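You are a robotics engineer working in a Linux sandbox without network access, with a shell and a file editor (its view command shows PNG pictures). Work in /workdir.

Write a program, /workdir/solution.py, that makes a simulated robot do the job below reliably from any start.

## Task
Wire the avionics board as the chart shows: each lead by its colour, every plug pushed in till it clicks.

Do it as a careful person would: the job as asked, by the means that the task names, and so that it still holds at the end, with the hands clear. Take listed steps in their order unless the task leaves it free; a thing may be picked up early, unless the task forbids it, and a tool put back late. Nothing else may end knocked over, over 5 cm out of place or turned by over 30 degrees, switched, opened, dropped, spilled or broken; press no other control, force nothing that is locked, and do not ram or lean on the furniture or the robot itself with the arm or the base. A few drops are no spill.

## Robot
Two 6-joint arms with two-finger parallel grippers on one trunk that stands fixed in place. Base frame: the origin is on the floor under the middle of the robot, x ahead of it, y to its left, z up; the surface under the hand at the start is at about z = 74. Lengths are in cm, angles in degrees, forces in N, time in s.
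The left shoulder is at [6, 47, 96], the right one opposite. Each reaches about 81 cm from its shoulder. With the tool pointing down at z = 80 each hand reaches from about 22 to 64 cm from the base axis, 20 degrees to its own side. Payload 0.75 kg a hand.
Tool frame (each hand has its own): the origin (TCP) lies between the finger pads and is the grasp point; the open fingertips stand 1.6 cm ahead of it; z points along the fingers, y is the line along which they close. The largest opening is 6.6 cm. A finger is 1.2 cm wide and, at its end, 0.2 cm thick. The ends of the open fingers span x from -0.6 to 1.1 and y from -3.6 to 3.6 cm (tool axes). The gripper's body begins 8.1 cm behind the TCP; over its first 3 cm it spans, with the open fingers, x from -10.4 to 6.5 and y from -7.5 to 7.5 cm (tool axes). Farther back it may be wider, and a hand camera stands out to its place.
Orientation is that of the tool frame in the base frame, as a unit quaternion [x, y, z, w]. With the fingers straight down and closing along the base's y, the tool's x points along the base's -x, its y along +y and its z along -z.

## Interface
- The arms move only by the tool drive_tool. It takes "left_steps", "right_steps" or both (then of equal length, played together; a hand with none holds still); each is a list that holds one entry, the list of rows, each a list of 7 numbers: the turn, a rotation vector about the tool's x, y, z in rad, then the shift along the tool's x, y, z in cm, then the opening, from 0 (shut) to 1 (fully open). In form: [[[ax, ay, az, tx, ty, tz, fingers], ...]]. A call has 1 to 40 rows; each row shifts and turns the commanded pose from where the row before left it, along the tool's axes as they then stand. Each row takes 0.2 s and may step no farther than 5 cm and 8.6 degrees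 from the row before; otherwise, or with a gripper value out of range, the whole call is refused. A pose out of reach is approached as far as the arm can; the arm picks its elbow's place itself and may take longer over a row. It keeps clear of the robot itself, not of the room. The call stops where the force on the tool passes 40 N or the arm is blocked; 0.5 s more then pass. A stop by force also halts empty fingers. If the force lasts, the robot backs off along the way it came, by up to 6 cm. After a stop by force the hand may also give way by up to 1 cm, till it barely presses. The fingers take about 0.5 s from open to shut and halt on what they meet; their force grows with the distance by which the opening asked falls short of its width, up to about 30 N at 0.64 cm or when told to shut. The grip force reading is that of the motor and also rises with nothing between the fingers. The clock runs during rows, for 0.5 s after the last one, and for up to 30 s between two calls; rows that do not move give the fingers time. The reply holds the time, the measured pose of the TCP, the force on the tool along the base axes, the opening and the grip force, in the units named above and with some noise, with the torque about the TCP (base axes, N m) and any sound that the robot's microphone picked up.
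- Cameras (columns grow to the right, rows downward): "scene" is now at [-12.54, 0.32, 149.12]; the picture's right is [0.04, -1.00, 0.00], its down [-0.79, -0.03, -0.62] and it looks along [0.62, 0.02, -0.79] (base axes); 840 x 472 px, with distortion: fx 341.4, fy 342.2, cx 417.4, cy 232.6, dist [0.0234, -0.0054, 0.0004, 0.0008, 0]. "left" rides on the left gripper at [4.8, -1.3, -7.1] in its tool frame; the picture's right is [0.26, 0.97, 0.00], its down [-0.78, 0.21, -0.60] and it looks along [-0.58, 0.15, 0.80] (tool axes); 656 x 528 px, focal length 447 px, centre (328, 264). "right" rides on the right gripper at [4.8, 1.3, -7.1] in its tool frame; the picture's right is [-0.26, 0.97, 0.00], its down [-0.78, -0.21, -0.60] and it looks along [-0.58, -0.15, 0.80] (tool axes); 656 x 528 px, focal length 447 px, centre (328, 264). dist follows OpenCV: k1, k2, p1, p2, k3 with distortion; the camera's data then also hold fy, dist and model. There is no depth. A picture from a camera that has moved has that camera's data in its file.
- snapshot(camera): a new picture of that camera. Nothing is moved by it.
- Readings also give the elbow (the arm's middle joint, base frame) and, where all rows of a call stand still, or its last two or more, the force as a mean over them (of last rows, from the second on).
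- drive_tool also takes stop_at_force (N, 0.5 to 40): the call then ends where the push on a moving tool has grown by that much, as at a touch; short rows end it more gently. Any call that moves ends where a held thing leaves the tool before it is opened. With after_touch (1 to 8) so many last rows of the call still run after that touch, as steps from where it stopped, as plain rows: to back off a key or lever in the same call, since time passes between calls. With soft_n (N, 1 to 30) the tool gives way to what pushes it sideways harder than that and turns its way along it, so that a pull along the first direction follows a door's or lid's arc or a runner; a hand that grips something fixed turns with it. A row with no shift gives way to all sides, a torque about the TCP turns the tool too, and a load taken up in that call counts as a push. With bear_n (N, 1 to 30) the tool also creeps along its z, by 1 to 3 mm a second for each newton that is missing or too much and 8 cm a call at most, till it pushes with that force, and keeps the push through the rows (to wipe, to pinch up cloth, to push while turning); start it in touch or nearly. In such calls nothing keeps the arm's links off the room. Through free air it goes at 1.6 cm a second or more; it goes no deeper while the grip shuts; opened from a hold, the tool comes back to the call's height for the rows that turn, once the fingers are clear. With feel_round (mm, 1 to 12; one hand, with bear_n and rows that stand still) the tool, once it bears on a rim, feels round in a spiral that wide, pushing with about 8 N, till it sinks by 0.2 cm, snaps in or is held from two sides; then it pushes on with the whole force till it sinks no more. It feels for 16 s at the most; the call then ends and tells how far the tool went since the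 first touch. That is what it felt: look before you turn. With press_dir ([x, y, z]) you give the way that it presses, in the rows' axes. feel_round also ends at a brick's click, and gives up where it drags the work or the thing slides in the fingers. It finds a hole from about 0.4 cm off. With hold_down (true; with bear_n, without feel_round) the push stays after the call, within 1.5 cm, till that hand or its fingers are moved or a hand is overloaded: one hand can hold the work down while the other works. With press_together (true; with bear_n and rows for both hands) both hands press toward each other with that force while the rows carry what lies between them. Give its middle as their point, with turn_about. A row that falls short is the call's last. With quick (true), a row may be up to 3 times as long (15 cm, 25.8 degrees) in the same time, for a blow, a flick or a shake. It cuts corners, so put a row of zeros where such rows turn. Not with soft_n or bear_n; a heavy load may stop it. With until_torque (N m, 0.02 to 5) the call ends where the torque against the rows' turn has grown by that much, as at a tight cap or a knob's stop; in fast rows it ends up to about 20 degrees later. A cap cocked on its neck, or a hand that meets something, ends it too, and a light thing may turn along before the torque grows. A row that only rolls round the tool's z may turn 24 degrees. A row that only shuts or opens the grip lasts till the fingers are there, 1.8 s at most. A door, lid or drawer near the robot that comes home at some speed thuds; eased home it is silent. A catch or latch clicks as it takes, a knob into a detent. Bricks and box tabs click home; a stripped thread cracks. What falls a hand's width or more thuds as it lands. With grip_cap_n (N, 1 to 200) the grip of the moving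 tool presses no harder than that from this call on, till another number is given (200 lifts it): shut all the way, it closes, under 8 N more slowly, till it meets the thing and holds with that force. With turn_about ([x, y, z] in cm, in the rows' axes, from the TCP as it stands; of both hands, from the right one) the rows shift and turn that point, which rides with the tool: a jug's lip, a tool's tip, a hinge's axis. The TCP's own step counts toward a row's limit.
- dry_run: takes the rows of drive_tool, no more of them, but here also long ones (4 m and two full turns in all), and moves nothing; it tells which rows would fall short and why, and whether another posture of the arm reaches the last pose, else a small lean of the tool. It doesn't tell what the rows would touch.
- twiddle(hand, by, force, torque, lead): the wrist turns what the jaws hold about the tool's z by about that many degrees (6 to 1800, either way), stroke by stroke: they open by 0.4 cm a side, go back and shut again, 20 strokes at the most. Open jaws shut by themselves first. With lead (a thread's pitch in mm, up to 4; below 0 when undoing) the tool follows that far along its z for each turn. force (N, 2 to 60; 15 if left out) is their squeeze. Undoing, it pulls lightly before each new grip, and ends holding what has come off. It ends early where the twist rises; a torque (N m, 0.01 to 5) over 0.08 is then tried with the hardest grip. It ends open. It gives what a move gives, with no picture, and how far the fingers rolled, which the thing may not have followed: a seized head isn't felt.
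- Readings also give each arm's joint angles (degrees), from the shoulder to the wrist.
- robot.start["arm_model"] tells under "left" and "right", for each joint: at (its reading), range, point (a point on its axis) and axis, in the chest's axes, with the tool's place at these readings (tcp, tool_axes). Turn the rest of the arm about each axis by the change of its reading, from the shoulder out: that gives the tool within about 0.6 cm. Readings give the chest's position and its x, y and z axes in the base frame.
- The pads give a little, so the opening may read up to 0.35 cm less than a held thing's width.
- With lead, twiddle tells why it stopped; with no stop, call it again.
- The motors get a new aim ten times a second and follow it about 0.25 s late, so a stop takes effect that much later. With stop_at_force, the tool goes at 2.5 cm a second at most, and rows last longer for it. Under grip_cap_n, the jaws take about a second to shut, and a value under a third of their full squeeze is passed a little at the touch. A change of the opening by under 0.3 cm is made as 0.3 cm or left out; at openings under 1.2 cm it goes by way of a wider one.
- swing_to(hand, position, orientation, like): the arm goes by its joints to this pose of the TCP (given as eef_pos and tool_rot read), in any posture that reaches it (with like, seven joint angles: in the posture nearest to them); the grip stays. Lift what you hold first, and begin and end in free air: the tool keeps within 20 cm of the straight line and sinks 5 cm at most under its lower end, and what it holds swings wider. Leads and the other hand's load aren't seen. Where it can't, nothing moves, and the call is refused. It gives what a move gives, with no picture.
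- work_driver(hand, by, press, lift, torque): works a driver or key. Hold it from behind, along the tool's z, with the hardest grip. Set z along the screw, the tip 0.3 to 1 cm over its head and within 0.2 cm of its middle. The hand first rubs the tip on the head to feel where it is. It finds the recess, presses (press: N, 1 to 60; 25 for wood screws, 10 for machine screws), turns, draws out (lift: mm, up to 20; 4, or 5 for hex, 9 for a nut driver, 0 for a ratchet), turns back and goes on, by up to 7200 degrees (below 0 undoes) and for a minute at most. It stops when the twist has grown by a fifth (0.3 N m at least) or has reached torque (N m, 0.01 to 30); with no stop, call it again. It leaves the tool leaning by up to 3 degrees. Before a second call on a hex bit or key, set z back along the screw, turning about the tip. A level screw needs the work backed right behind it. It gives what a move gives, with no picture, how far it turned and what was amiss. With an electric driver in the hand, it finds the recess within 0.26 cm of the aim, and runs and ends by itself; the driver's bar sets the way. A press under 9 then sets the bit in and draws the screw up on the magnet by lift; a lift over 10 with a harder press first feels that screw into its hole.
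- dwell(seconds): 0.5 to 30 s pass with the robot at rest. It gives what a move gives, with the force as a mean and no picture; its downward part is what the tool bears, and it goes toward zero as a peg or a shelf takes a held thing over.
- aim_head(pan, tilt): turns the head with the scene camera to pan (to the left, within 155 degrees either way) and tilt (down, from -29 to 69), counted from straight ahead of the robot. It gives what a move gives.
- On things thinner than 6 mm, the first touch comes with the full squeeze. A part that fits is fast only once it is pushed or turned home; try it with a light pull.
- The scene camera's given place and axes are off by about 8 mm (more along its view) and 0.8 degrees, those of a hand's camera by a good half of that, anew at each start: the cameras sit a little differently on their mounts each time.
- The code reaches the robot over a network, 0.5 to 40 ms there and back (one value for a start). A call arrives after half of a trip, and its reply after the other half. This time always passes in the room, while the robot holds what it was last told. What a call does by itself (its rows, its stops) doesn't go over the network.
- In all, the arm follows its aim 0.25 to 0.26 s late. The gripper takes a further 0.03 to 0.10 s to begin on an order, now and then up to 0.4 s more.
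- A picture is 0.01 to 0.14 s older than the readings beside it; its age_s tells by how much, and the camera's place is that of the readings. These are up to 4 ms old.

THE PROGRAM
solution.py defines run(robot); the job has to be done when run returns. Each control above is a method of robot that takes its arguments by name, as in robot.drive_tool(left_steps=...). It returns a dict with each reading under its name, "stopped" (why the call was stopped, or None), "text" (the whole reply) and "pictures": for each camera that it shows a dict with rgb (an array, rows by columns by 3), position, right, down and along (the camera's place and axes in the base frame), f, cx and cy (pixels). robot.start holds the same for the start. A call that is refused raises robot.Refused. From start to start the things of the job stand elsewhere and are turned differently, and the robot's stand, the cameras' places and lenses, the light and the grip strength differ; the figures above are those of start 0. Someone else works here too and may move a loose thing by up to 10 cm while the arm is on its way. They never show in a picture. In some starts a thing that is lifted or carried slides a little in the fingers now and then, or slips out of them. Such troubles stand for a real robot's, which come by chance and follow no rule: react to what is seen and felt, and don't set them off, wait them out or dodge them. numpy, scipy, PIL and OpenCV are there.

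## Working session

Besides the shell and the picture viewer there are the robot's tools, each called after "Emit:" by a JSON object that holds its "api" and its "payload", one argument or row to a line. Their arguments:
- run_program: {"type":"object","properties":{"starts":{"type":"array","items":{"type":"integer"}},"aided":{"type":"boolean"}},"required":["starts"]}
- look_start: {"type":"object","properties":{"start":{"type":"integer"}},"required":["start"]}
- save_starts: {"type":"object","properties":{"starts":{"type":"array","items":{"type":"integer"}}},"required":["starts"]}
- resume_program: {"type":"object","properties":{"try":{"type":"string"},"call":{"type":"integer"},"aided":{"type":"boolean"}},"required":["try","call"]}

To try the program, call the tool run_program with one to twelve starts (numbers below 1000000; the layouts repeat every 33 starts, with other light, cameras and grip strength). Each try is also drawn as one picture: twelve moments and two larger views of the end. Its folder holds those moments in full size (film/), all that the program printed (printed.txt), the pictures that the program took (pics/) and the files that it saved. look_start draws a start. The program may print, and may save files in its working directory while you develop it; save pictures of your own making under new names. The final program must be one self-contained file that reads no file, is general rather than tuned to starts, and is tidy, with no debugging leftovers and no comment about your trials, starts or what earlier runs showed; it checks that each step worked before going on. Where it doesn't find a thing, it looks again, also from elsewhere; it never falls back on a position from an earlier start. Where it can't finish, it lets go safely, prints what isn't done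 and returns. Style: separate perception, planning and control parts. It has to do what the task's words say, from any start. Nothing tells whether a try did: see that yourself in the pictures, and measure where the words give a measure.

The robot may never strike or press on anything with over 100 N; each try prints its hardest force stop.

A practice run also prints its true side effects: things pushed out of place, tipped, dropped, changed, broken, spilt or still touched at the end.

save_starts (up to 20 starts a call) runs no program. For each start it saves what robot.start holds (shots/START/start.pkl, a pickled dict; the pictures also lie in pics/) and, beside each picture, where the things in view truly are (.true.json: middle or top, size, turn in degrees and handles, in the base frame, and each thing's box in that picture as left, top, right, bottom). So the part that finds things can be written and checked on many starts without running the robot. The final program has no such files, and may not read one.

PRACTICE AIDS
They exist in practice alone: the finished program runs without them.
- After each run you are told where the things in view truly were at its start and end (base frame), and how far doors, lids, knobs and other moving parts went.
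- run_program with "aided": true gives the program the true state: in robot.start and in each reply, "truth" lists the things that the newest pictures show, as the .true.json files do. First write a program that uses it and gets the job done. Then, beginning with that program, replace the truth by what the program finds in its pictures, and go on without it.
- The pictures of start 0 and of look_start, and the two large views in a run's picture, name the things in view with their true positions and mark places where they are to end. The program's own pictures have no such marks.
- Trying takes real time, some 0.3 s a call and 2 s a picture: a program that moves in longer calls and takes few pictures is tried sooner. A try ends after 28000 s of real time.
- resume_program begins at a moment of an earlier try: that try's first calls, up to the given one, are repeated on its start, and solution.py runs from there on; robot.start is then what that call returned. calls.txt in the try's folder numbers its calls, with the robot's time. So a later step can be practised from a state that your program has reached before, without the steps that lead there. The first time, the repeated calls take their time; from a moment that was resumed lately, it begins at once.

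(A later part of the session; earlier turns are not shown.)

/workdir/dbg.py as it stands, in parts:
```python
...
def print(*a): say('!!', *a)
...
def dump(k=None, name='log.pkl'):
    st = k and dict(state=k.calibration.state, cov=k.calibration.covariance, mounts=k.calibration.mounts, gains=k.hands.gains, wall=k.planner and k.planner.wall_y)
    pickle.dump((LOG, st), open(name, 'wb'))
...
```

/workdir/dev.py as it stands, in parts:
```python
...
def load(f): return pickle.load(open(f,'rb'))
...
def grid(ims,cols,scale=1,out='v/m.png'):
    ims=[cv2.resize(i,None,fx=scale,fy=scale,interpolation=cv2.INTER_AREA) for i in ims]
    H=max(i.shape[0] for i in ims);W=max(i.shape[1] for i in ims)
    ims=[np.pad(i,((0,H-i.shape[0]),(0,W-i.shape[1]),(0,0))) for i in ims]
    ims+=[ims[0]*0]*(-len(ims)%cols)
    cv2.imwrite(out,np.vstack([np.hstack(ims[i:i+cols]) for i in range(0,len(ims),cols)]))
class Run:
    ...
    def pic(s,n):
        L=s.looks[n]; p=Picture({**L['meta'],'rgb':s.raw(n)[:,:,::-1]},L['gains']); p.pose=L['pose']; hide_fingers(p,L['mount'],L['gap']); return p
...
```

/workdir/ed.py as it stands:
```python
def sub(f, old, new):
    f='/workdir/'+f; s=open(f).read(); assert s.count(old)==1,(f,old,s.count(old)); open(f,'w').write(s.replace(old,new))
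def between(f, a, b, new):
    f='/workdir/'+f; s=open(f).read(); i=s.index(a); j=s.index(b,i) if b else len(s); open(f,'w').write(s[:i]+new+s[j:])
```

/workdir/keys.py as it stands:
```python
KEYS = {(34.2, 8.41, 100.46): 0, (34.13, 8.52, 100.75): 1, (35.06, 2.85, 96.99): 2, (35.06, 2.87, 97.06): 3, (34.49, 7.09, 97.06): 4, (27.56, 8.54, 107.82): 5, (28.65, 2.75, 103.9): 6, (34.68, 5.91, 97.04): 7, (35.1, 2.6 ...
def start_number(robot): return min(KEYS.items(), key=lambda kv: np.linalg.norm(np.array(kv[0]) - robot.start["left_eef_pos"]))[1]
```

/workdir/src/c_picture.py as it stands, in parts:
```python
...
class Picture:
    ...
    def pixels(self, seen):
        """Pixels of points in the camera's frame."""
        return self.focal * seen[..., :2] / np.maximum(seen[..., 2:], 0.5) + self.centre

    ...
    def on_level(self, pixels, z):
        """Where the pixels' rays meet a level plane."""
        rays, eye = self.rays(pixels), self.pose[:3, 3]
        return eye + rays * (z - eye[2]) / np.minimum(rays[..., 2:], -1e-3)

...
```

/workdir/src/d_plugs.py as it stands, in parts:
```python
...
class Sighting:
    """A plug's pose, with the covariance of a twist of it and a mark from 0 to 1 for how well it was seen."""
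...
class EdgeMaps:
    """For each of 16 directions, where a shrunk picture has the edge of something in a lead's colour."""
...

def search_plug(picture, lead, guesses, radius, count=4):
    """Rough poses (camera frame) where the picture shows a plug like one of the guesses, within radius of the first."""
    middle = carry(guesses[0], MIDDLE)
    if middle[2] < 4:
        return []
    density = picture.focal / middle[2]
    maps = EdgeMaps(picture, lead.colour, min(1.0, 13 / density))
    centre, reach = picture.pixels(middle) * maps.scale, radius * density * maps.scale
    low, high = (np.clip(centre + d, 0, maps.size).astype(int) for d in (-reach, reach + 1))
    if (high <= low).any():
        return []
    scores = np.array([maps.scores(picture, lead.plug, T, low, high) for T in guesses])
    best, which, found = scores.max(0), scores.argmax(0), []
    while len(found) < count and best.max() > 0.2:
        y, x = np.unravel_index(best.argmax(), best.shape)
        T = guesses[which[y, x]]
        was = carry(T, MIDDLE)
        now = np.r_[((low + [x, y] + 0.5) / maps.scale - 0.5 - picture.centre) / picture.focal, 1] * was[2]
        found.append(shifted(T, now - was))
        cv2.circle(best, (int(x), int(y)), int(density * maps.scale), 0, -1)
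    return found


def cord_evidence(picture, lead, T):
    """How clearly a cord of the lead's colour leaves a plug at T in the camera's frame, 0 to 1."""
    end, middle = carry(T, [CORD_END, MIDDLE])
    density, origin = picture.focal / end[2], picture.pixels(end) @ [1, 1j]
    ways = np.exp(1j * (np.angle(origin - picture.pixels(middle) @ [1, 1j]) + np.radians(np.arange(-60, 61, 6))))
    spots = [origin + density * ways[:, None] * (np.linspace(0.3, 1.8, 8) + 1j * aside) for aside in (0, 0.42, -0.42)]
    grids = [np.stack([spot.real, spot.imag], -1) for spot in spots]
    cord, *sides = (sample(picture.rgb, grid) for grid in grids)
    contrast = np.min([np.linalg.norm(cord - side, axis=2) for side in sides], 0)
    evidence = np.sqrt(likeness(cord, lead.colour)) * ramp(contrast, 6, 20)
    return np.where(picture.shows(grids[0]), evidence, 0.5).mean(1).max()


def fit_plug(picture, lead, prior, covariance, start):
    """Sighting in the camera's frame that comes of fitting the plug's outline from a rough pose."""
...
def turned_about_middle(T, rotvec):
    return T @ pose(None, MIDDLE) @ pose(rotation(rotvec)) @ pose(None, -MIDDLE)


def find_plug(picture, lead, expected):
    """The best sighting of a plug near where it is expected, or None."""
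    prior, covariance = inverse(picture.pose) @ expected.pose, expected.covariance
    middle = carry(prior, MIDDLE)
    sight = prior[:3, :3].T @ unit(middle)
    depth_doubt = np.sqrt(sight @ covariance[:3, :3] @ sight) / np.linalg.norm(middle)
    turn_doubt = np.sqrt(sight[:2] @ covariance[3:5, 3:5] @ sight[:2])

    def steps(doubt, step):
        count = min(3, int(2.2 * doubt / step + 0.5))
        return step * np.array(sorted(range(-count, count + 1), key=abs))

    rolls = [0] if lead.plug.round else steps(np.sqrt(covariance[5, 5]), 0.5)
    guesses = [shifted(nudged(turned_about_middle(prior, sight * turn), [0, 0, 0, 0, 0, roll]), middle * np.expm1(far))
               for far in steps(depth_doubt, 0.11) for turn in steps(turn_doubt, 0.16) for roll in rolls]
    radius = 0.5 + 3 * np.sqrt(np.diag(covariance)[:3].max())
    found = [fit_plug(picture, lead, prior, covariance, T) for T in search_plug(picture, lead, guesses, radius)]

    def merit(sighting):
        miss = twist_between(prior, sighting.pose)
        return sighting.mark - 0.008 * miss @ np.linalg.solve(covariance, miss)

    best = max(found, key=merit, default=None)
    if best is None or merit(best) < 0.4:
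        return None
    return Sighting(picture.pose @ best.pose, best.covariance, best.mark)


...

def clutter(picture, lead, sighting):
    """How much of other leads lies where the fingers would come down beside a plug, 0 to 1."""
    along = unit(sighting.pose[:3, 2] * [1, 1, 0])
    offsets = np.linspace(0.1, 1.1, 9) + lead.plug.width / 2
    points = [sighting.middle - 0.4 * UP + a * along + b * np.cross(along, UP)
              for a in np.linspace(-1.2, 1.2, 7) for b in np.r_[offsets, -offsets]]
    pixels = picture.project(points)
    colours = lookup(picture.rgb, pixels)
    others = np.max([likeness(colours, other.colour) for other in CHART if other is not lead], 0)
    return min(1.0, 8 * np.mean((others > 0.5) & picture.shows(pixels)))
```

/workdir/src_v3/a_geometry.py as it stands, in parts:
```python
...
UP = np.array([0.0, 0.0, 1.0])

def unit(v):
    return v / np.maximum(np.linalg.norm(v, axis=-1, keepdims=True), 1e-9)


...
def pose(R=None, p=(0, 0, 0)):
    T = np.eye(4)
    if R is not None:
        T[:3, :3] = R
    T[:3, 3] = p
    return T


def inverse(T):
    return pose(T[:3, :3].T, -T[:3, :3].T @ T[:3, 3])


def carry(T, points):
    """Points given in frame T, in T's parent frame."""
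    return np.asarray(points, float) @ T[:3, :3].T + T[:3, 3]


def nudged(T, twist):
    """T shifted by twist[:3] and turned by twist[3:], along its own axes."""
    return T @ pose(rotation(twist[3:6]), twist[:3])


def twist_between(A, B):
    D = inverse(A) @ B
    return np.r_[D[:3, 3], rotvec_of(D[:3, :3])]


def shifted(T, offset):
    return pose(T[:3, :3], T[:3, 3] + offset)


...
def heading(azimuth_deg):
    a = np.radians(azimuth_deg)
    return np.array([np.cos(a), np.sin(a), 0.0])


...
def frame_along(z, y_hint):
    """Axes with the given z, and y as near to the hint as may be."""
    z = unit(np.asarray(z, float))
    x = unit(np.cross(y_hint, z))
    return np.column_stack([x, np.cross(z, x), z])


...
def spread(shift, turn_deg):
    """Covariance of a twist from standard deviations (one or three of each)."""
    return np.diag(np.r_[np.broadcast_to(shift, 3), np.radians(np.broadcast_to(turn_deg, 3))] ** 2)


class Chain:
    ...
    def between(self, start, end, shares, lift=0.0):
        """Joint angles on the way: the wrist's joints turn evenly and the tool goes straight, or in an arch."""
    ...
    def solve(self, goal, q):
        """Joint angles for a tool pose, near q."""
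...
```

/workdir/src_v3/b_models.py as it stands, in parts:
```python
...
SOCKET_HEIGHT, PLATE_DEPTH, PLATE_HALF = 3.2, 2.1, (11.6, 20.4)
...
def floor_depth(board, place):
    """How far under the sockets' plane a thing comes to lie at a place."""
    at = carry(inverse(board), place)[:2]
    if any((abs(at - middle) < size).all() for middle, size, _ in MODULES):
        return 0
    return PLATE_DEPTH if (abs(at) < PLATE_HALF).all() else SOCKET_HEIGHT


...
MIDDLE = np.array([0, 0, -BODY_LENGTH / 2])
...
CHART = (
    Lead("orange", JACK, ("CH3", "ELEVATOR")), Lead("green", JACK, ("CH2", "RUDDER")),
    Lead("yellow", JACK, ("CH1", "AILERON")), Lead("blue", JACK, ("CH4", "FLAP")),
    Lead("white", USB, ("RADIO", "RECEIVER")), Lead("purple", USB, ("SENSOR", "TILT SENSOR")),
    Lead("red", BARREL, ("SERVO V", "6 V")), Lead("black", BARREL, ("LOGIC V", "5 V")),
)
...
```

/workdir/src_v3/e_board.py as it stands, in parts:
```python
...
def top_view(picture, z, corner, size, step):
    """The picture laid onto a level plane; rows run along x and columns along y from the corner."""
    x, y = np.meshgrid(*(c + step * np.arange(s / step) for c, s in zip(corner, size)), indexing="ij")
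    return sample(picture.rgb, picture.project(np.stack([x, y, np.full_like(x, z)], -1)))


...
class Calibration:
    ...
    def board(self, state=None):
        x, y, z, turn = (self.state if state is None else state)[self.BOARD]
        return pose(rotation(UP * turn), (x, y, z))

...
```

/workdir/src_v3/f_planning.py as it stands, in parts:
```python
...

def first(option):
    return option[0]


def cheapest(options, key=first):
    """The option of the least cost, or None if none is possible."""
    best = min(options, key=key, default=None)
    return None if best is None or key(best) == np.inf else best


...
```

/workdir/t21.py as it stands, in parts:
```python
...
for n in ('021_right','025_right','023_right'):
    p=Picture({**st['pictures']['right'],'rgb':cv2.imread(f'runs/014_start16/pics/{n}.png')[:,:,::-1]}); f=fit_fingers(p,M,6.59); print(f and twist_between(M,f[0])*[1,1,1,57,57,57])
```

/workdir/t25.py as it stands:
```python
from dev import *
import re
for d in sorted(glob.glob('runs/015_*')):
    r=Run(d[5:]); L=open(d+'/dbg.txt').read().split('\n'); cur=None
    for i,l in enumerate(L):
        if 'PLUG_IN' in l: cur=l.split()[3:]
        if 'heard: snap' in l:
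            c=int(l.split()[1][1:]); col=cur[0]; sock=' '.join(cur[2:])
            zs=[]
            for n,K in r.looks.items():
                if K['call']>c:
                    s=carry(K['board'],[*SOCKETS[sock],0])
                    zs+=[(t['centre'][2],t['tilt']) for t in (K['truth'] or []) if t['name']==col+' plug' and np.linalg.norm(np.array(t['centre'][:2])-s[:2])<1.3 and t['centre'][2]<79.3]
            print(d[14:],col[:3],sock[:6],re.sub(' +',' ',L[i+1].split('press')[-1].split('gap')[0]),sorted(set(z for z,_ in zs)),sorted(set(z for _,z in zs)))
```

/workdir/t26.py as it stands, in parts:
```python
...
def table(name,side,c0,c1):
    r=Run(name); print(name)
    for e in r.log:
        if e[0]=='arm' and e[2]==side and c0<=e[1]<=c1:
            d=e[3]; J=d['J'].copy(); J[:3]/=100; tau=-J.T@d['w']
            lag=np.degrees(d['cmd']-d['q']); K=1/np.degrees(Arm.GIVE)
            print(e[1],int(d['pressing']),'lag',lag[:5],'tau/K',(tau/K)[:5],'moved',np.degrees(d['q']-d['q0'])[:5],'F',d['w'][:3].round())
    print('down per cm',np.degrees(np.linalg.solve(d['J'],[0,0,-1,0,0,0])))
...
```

View /workdir/v/m.png

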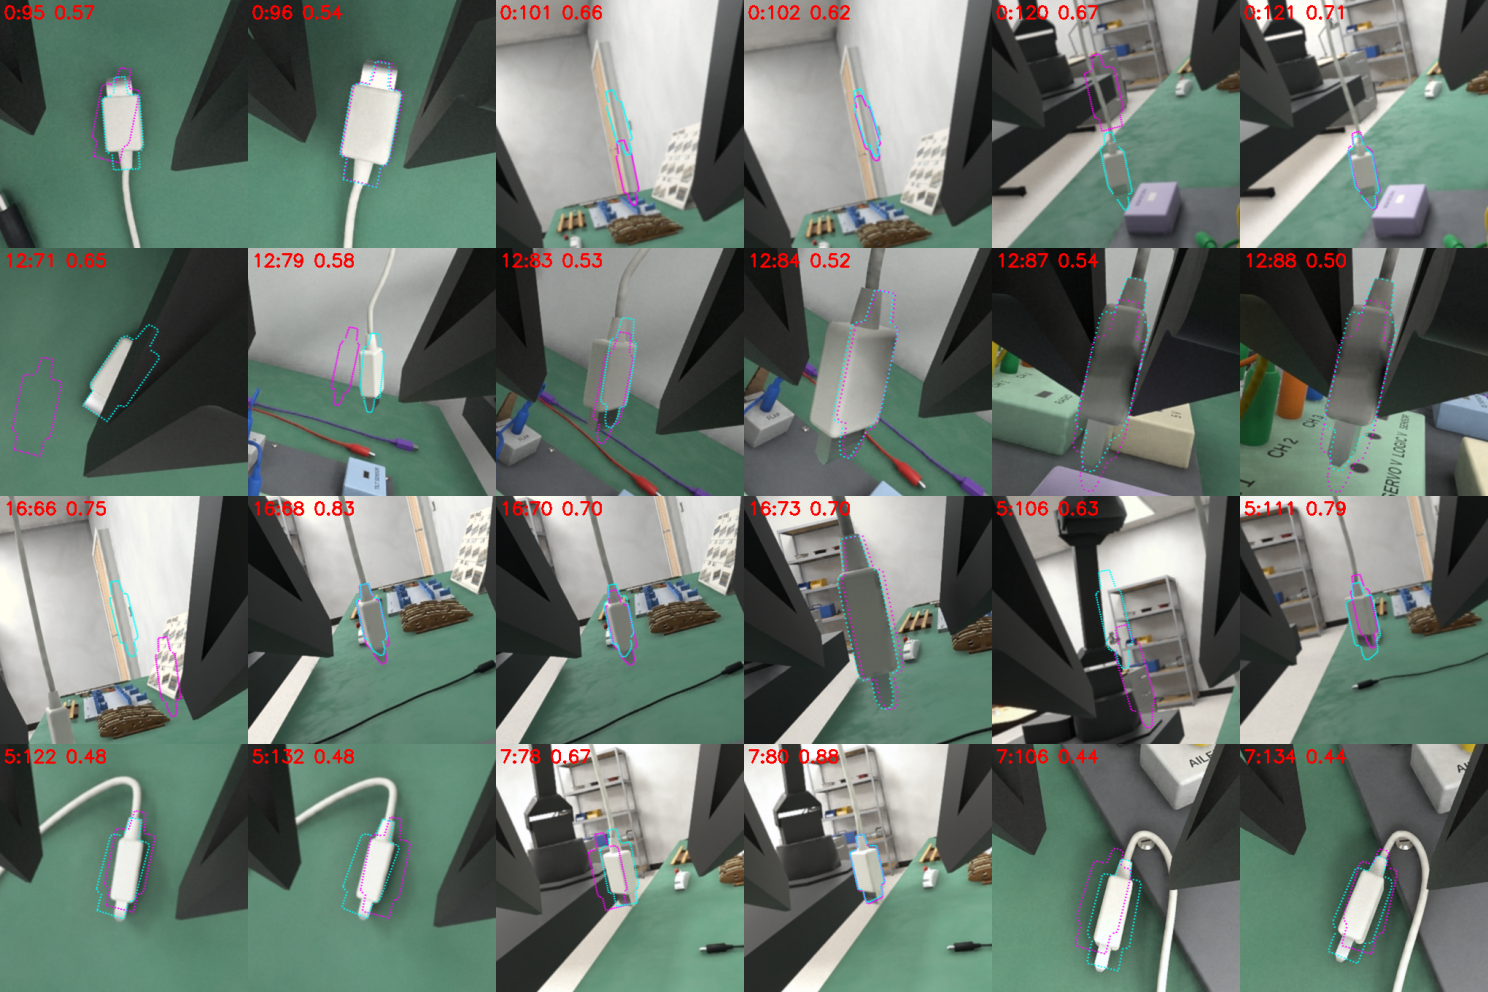

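```bash
cd /workdir; python - <<'E'
from ed import *
between('src/d_plugs.py','def search_plug(','def cord_evidence','''def search_plug(picture, lead, guesses, radius, count=3):
    """Rough poses (camera frame) where the picture shows a plug like one of the guesses, within radius of the first.

    For each of the best places it gives the few most likely turns.
    """
    middle = carry(guesses[0], MIDDLE)
    if middle[2] < 4:
        return []
    density = picture.focal / middle[2]
    maps = EdgeMaps(picture, lead.colour, min(1.0, 13 / density))
    centre, reach = picture.pixels(middle) * maps.scale, radius * density * maps.scale
    low, high = (np.clip(centre + d, 0, maps.size).astype(int) for d in (-reach, reach + 1))
    if (high <= low).any():
        return []
    scores = np.array([maps.scores(picture, lead.plug, T, low, high) for T in guesses])
    turns, span, found = np.array([T[:3, :3].ravel() for T in guesses]), int(0.7 * density * maps.scale), []
    best = scores.max(0)
    for _ in range(count):
        if best.max() < 0.2:
            break
        place = np.array(np.unravel_index(best.argmax(), best.shape))
        (top, left), (bottom, right) = np.maximum(place - span, 0), place + span + 1
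        near, least = scores[:, top:bottom, left:right].copy(), 0.7 * best.max()
        for _ in range(3):
            if near.max() < least:
                break
            k, y, x = np.unravel_index(near.argmax(), near.shape)
            was, pixel = carry(guesses[k], MIDDLE), (low + [left + x, top + y] + 0.5) / maps.scale - 0.5
            found.append(shifted(guesses[k], np.r_[(pixel - picture.centre) / picture.focal, 1] * was[2] - was))
            near[turns @ turns[k] > 1 + 2 * np.cos(0.4)] = 0
        cv2.circle(best, (int(place[1]), int(place[0])), 2 * span, 0, -1)
    return found


''')
between('src/d_plugs.py','def find_plug(','def clutter','''def likely_poses(T, covariance):
    """Poses in the camera's frame that cover the looks which a plug may have, T first."""
    def steps(variance, step, most):
        count = min(most, int(2.2 * np.sqrt(variance) / step + 0.5))
        return step * np.array(sorted(range(-count, count + 1), key=abs))

    middle = carry(T, MIDDLE)
    sight = T[:3, :3].T @ unit(middle)
    level, crosswise, turning = unit(sight * [1, 1, 0]), unit(np.cross(sight, UP)), covariance[3:, 3:]
    return [shifted(nudged(turned_about_middle(T, level * turn + crosswise * lean), np.r_[0, 0, 0, UP * roll]), middle * np.expm1(far))
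            for far in steps(sight @ covariance[:3, :3] @ sight / (middle @ middle), 0.12, 2)
            for turn in steps(level @ turning @ level, 0.17, 4)
            for lean in steps(crosswise @ turning @ crosswise, 0.45, 2)
            for roll in steps(turning[2, 2], 0.5, 3)]


def find_plug(picture, lead, expected, widenings=(), least=0.45):
    """The best sighting of a plug near where it is expected, or None. The search is widened till the plug shows clearly."""
    prior, best = inverse(picture.pose) @ expected.pose, (least, None)
    for stage, widening in enumerate((0, *widenings)):
        covariance = expected.covariance + widening
        radius = 0.5 + 3 * np.sqrt(np.diag(covariance)[:3].max())
        free = np.r_[1, 1, 1, 1, 1, not lead.plug.round]
        for start in search_plug(picture, lead, likely_poses(prior, covariance * np.outer(free, free)), radius):
            seen = fit_plug(picture, lead, prior, covariance, start)
            miss = twist_between(prior, seen.pose)
            best = max(best, (seen.mark - 0.008 * miss @ np.linalg.solve(covariance, miss) - 0.05 * stage, seen), key=first)
        if best[0] > 0.82:
            break
    return best[1] and Sighting(picture.pose @ best[1].pose, best[1].covariance, best[1].mark)


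def lying_pose(middle, direction, on_edge):
    """Pose of a plug that lies level, flat or on its narrow side."""
    direction = unit(direction * [1, 1, 0])
    return pose(frame_along(direction, UP if on_edge else np.cross(direction, UP)), middle) @ pose(None, -MIDDLE)


def lies_on_edge(plug, T):
    return not plug.round and abs(T[2, 1]) > 0.7


def resting_place(picture, pixel, height, board):
    """Where a point is that shows at a pixel and lies at a height over a module, the plate or the table."""
    for depth in (0, PLATE_DEPTH, SOCKET_HEIGHT):
        place = picture.on_level(pixel, board[2, 3] - depth + height)
        if floor_depth(board, place) <= depth:
            return place


def lying_plugs(picture, lead, board):
    """All sightings of a lead's plugs that lie about, best first."""
    plug, to_camera = lead.plug, inverse(picture.pose)
    centre = picture.on_level(picture.centre, board[2, 3] - PLATE_DEPTH)
    guesses = [to_camera @ lying_pose(centre, heading(a), on_edge) for on_edge in {False, not plug.round} for a in range(0, 360, 10)]
    fits, found = [], []
    for T in search_plug(picture, lead, guesses, 60, 8):
        rough = picture.pose @ T
        on_edge = lies_on_edge(plug, rough)
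        middle = resting_place(picture, picture.pixels(carry(T, MIDDLE)), (plug.width if on_edge else plug.thickness) / 2, board)
        T = to_camera @ lying_pose(middle, rough[:3, 2], on_edge)
        seen = fit_plug(picture, lead, T, lying_doubt(on_edge, 0.4, 1, 10, 4), T)
        fits.append(Sighting(picture.pose @ seen.pose, seen.covariance, seen.mark - 0.04 * on_edge))
    for seen in sorted(fits, key=lambda sighting: -sighting.mark):
        if seen.mark > 0.62 and all(np.linalg.norm(seen.middle - other.middle) > 3 for other in found):
            found.append(seen)
    return found


def lying_doubt(on_edge, height, place, turn_deg, lean_deg):
    if on_edge:
        return spread((place, height, place), (lean_deg, turn_deg, lean_deg))
    return spread((height, place, place), (turn_deg, lean_deg, lean_deg))


''')
between('src/f_planning.py','def first(option)','def cheapest','')
sub('src/a_geometry.py','def unit(v):','''def first(option):
    return option[0]


def unit(v):''')
E
cat > t31.py <<'E'
from dev import *
from multiprocessing import Pool
cv2.setNumThreads(1)
def one(name):
    r=Run(name); out=[]
    for n,L in r.looks.items():
        if n>13 and L['gap']>6.2 and L['tool'][2,3]>97 and L['pose'][2,2]<-.6 and len(out)<16:
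            p=r.pic(n); t=[e[3]['t'] for e in r.log if e[0]=='call' and e[1]<=L['call']][-1]
            out.append((n,t,L['side'],{l.colour:[(s.pose,s.mark) for s in lying_plugs(p,l,L['board'])] for l in CHART}))
    return name,out
if __name__=='__main__':
    R=Pool(2).map(one,[d[5:] for d in sorted(glob.glob('runs/015*'))],1); pickle.dump(R,open('b2.pkl','wb'))
E
time python t31.py; cat > t32.py <<'E'
from dev import *
for name,out in load('b2.pkl'):
    print('==',name)
    for col in sys.argv[1:]:
        s=''
        for n,t,side,F in out:
            if F[col]: s+=' | %d t%d '%(n,t)+' '.join('(%.0f,%.0f %.2f)'%(*carry(T,MIDDLE)[:2],m) for T,m in sorted(F[col],key=lambda f:f[0][0,3]))
        print(col,s)
E
python t32.py black red white
```

```text
Still running in the background as job /tmp/bash_jobs.1000/e98678af1797 (pid 5011).
```

```bash
cat /tmp/bash_jobs.1000/e98678af1797/stdout | cut -c1-900; cat /tmp/bash_jobs.1000/e98678af1797/stderr
```

```text
== 015_start0
black  | 14 t40 (31,21 0.89) | 62 t392 (31,21 0.93) (58,20 0.98) | 63 t395 (31,20 0.91) | 69 t420 (31,20 0.96) (58,20 0.96) | 70 t424 (31,21 0.94)
red  | 16 t48 (41,-47 0.94) (67,-38 0.92) | 65 t402 (41,-47 0.99) (67,-38 0.95) | 72 t431 (41,-47 0.97) (67,-38 0.94) | 125 t731 (41,-47 0.86) | 126 t735 (41,-47 0.97) (67,-38 0.93)
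white  | 14 t40 (41,24 0.96) | 16 t48 (60,-64 0.65) | 62 t392 (41,24 0.88) (53,12 0.63) | 63 t395 (41,24 0.80) | 64 t399 (54,-19 0.64) | 69 t420 (41,24 0.89) | 70 t424 (40,25 0.74) | 72 t431 (59,-63 0.72) | 123 t724 (43,23 0.98) (55,13 0.64) | 128 t749 (43,23 0.96) (53,15 0.64) (54,11 0.71) (60,12 0.63)
== 015_start12
black  | 14 t46 (26,20 0.97) (53,22 0.99) | 29 t139 (26,20 0.96) (53,22 0.99) | 30 t142 (26,20 0.98) (53,22 0.98) | 100 t647 (26,20 0.96) (53,22 1.00) | 101 t650 (26,20 0.98) (53,22 0.99)
red  | 15 t50 (38,-37 0.94) | 16 t53 (63,-45 0.95) | 31 t145 (38,-37 0.94) | 32 t149 (38,-37 0.65) (63,-45 0.92) | 102 t654 (37,-40 0.94) | 103 t657 (37,-40 0.65) (64,-46 0.91) | 140 t918 (43,-12 0.73)
white  | 14 t46 (32,13 0.98) (59,12 0.97) | 29 t139 (32,13 0.81) (59,12 0.98) | 30 t142 (31,13 0.98) (59,12 0.99) | 100 t647 (65,11 0.62) | 102 t654 (50,-31 0.67) | 140 t918 (50,-10 0.64)
== 015_start16
black  | 14 t41 (23,25 0.98) (49,33 0.98) | 15 t44 (23,25 0.90) (49,33 0.98) | 103 t688 (23,25 0.95) (49,33 0.98) | 104 t691 (23,25 0.91) (49,33 0.98) | 132 t874 (42,-5 0.69)
red  | 16 t48 (30,-50 0.64) (57,-43 0.92) | 17 t51 (30,-50 0.96) (57,-43 1.00) | 105 t695 (30,-50 0.65) (57,-43 0.95) | 106 t697 (30,-50 0.96) (57,-43 1.00) | 132 t874 (43,-2 0.75)
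white  | 14 t41 (40,23 0.96) | 15 t44 (40,24 0.74) (57,22 0.72) | 132 t874 (49,2 0.70) (65,-10 0.83)
== 015_start19
black  | 14 t41 (33,30 0.94) (60,31 0.94) | 60 t240 (33,30 0.97) (60,31 0.93) | 61 t243 (33,30 0.95) (60,31 0.93) | 111 t428 (33,30 0.95) (60,31 0.91) | 112 t431 (32,30 0.88) (60,31 0.96) | 113 t434 (59,-19 0.63) | 117 t454 (33,30 0.95) (60,31 0.94) | 118 t457 (32,30 0.95) (60,31 0.89) | 168 t816 (33,30 0.93) (60,31 0.89)
red  | 15 t45 (28,-44 0.63) (56,-44 0.90) | 16 t48 (28,-44 0.96) (55,-44 0.99) | 62 t247 (28,-44 0.63) (56,-45 0.88) | 63 t250 (28,-44 0.96) (55,-45 0.97) | 113 t434 (28,-44 0.63) (56,-45 0.98) | 114 t438 (28,-44 0.97) (55,-45 0.99) | 119 t461 (28,-44 0.64) (56,-45 0.91) | 120 t464 (28,-44 0.97) (55,-45 0.99)
white  | 14 t41 (34,22 1.00) (62,21 0.97) | 16 t48 (53,-64 0.64) | 60 t240 (34,22 0.99) (62,21 1.00) | 61 t243 (34,22 0.99) (62,21 0.97) | 63 t250 (53,-63 0.65) (58,-63 0.62) | 111 t428 (34,22 1.00) (62,21 0.99) | 112 t431 (34,22 1.00) (62,21 0.97) | 114 t438 (50,-64 0.66) (58,-63 0.63) | 117 t454 (35,22 0.84) (62,21 1.00) | 118 t457 (34,22 1.00) (62,21 0.97)
== 015_start5
black  | 14 t40 (34,32 0.92) (60,40 0.83) | 60 t408 (23,14 0.63) | 61 t411 (34,38 0.93) (61,42 0.85) | 119 t715 (34,38 0.92) (61,42 0.82) | 124 t739 (34,38 0.89) (61,42 0.84) | 128 t761 (61,42 0.67)
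red  | 15 t44 (43,-45 0.79) | 16 t48 (39,-44 0.97) | 62 t415 (43,-45 0.80) | 63 t418 (39,-44 0.97) | 120 t719 (43,-45 0.74) | 121 t722 (39,-44 0.96) | 125 t743 (39,-44 0.63) | 126 t746 (39,-44 0.96)
white  | 14 t40 (29,18 0.97) (48,22 0.63) (56,22 0.97) | 60 t408 (30,18 0.81) (57,23 1.00) | 61 t411 (30,18 0.98) (57,23 0.98) | 118 t712 (37,16 0.81) (43,26 0.93) (56,13 0.62) | 119 t715 (37,16 0.68) (42,26 0.73) | 123 t736 (37,16 0.81) (43,26 0.68) (55,13 0.65) (56,10 0.66) | 124 t739 (37,15 0.67) (42,26 0.72) (67,20 0.64) | 125 t743 (55,-17 0.63) | 126 t746 (22,-35 0.73) | 128 t761 (38,16 0.64) (43,26 0.88) (66,16 0.63)
== 015_start7
black  | 14 t40 (38,25 0.97) (65,26 0.90) | 41 t248 (38,25 0.97) (54,5 0.82) | 42 t251 (38,25 0.96) | 68 t450 (38,25 0.96) | 69 t454 (38,25 0.96) | 97 t583 (38,26 0.97) | 98 t585 (38,25 0.96)
red  | 16 t48 (35,-51 0.97) (62,-48 0.97) | 43 t255 (41,-51 0.79) | 44 t258 (35,-51 0.95) (62,-49 0.99) | 71 t461 (35,-51 0.96) (62,-49 0.99) | 99 t589 (41,-51 0.79) | 100 t592 (35,-51 0.97) (62,-49 1.00) | 104 t613 (35,-51 0.97)
white  | 14 t40 (28,12 0.92) | 41 t248 (28,12 1.00) (55,16 1.00) | 44 t258 (33,-27 0.67) | 68 t450 (28,13 0.87) (55,16 0.99) (66,14 0.69) | 69 t454 (28,12 0.92) | 71 t461 (33,-27 0.63) | 97 t583 (46,13 0.93) | 100 t592 (33,-27 0.71) | 104 t613 (49,-24 0.62)

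real	11m21.790s
user	18m52.728s
sys	0m59.096s
```

```bash
cd /workdir; python - <<'E'
from dev import *
ims=[]
for name,n,y0 in (('015_start0',14,12),('015_start12',14,6),('015_start12',15,-50),('015_start19',16,-52),('015_start5',15,-46),('015_start7',16,-54),('014_start1',14,14),('014_start2',14,10),('014_start4',14,12),('014_start11',14,6),('014_start6',14,12),('014_start3',14,14)):
    r=Run(name); p=r.pic(n)
    v=top_view(p,74.3,np.array([22.,y0]),(46,20),.08)[::-1,::-1,::-1].clip(0,255).astype('u1').copy()
    cv2.putText(v,name[9:],(5,20),0,.6,(0,0,255),2); ims.append(v)
grid(ims,6,1)
E
```

```text
(no output)
```

View /workdir/v/m.png

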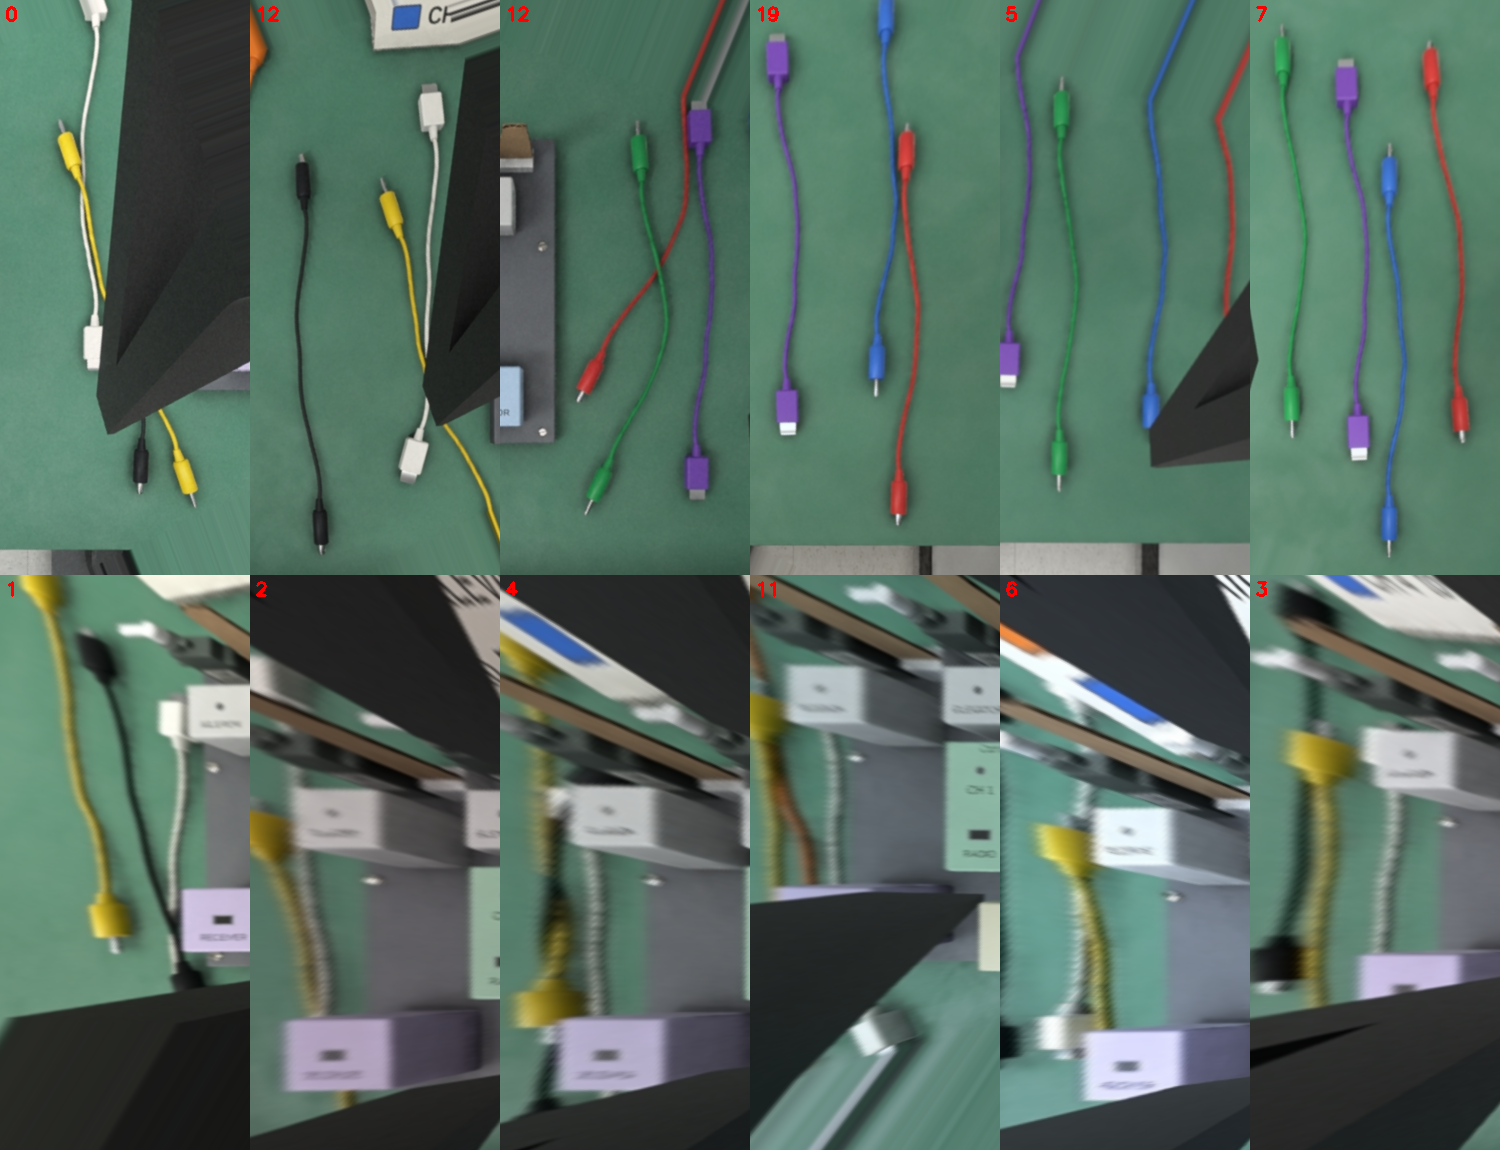

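```bash
cd /workdir; python t25.py | grep -v -E " (ora|gre|yel|blu) " | awk '{$1=$1};1' | cut -c1-90; cat fake.py | head -70
```

```text
0 pur SENSOR 15 tip [-0.04 -0.03 -0.94] F [ 0. -0. 13.] [] []
0 pur TILT S 10 tip [ 0.07 -0.04 -0.77] F [-2. -1. 9.] [] []
0 red SERVO 15 tip [ 0.04 -0.03 -0.95] F [-2. 2. 16.] [] []
0 red 6 V 15 tip [ 0.12 -0.08 -0.96] F [-2. -3. 16.] [] []
12 whi RADIO 15 tip [ 0.11 -0.07 -0.92] F [-3. 5. 19.] [78.5] [0]
12 whi RECEIV 15 tip [-0.07 0.01 -0.89] F [-1. 0. 14.] [78.5] [1, 2]
12 pur SENSOR 15 tip [ 0.14 -0.03 -0.8 ] F [3. 2. 9.] [] []
12 pur TILT S 15 tip [ 0.01 0.01 -0.84] F [-1. -1. 14.] [] []
12 red 6 V 15 tip [ 0.09 0.07 -0.99] F [-4. 7. 19.] [] []
12 red SERVO 15 tip [ 0.01 0.03 -0.9 ] F [-2. -2. 17.] [] []
12 bla LOGIC 15 tip [ 0.12 0.05 -1.06] F [-3. -1. 14.] [] []
12 bla 5 V 15 tip [ 0.21 -0.04 -1.01] F [-4. 7. 17.] [] []
16 whi RECEIV 15 tip [ 0.03 -0.05 -0.86] F [ 2. 3. 12.] [78.5] [0]
16 whi RADIO 15 tip [ 0.15 0.03 -0.88] F [-2. 3. 15.] [78.5] [0]
16 pur SENSOR 20 tip [ 0.01 -0.26 -1.24] F [ 3. -2. 24.] [] []
16 pur TILT S 15 tip [ 0.05 -0.09 -0.83] F [0. 1. 9.] [] []
16 red 6 V 15 tip [ 0.03 -0.12 -1. ] F [-5. 8. 18.] [] []
16 red SERVO 20 tip [ 0.07 0.06 -0.83] F [-4. -4. 24.] [] []
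16 bla 5 V 15 tip [ 0.07 -0.09 -1.06] F [-1. -1. 14.] [] []
16 bla LOGIC 25 tip [ 0.02 0.04 -1.01] F [-5. 8. 27.] [] []
19 whi RECEIV 15 tip [ 0.08 0.05 -0.98] F [-4. -5. 17.] [78.5] [0, 1]
19 whi RADIO 15 tip [ 0.08 0.04 -0.94] F [-1. 1. 18.] [78.5] [2, 3]
19 pur SENSOR 15 tip [ 0.08 -0.16 -0.97] F [-5. 6. 17.] [] []
19 pur TILT S 15 tip [ 0.08 -0.08 -0.96] F [ 4. 2. 12.] [] []
19 red SERVO 15 tip [ 0.01 -0.1 -1.04] F [-4. 2. 16.] [78.5] [0, 1]
19 red 6 V 15 tip [ 0.08 -0.06 -1.1 ] F [ 1. 1. 13.] [78.5] [0]
19 bla 5 V 15 tip [ 0.16 -0.05 -1.1 ] F [-0. 5. 16.] [] []
19 bla LOGIC 15 tip [ 0.11 -0.18 -1.07] F [-5. 7. 19.] [] []
5 pur SENSOR 15 tip [ 0.08 -0.08 -0.93] F [-0. 1. 17.] [] []
5 pur TILT S 15 tip [ 0.08 -0.08 -0.91] F [2. 1. 9.] [] []
5 red SERVO 15 tip [ 0.05 -0.06 -1.09] F [-1. 2. 14.] [] []
5 red 6 V 20 tip [ 0.22 -0.18 -1.06] F [-1. 0. 21.] [] []
5 bla 5 V 15 tip [ 0.23 -0.1 -1.07] F [-1. -2. 13.] [] []
5 bla LOGIC 15 tip [ 0.08 0.01 -1.04] F [-0. -1. 14.] [] []
7 pur SENSOR 15 tip [-0. 0.01 -0.92] F [-1. 2. 14.] [] []
7 pur TILT S 15 tip [-0.1 -0.04 -0.97] F [ 1. 1. 13.] [] []
7 red SERVO 15 tip [ 0.13 0.01 -1.05] F [-1. 1. 16.] [] []
7 red 6 V 15 tip [ 0. -0.23 -1.08] F [-0. 0. 12.] [] []
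7 bla 5 V 15 tip [ 0.04 -0.11 -1.05] F [-3. -6. 14.] [] []
7 bla LOGIC 15 tip [ 0.01 -0.05 -1.05] F [-3. 4. 17.] [] []
# kinematic stand-in for the robot: catches plain programming and planning errors before a real run
exec(open('dev.py').read())
N=int(sys.argv[2]); d=load(f'shots/{N}/start.pkl')
class Fake:
    start=d
    class Refused(Exception): pass
    def __init__(s): s.r={k:v for k,v in d.items() if k!='pictures'}; s.r['stopped']=None; s.r['text']=''; s.ch={h:Chain(d['arm_model'][h],pose(None,[0,0,96])) for h in SIDES}; s.M={h:inverse(read_tool(d,h))@Picture(d['pictures'][h]).pose for h in SIDES}
    def snapshot(s,camera):
        p=dict(d['pictures'][camera])
        if camera in SIDES: T=read_tool(s.r,camera)@s.M[camera]; p.update(right=T[:3,0],down=T[:3,1],along=T[:3,2],position=T[:3,3])
        return {'pictures':{camera:p}}
    def aim_head(s,**k): return s.r
    def dwell(s,**k): return s.r
    def drive_tool(s,**k):
        for h in SIDES:
            if h+'_steps' in k:
                T=read_tool(s.r,h); q=np.radians(s.r[h+'_joint angles']); m=s.ch[h].moving; assert len(k[h+'_steps'][0])<=40
                for w in k[h+'_steps'][0]: T=nudged(T,np.r_[w[3:6],w[:3]]); q[m]=s.ch[h].solve(T,q[m])
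                s.r[h+'_eef_pos']=T[:3,3]; s.r[h+'_tool_rot']=Rotation.from_matrix(T[:3,:3]).as_quat(); s.r[h+'_joint angles']=np.degrees(q); s.r[h+'_finger_gap']=w[6]*6.6 or GAP[h]
        s.r['t']+=.5+.2*len(k.get('left_steps',k.get('right_steps'))[0]); s.r['heard']='snap'
        return dict(s.r)
Arm.LAG_BACK=Arm.LAG_FORTH=np.zeros(6)
Calibration.observe=lambda *a:9
fit_fingers=lambda p,m,g:(m,spread(.01,.01))
colour_gains=lambda *a:np.ones(3)
find_plug=lambda p,l,e:Sighting(e.pose,e.covariance,1)
exec(open('keys.py').read()); start_number=lambda r:N; clutter=lambda *a:0
lying_plugs=lambda p,l,z:[Sighting(pose(frame_along([-1,0,0],[0,-1,0]),(27,32 if l.colour in 'orange yellow white black' else -40,74.6)),None,1)]
exec(open('dbg.py').read().replace("'dbg.txt'","'fake/%d.txt'"%N).replace("pickle.dump((LOG, st), open(name, 'wb'))","pass")); GAP={}
_c=Skills.close_on
def c_(s,side,hold): GAP[side]=hold.width(s.lead.plug)-.15; _c(s,side,hold)
Skills.close_on=c_
exec(open(sys.argv[1]).read()); t=time.time(); run(Fake()); print('cpu',time.time()-t)
```

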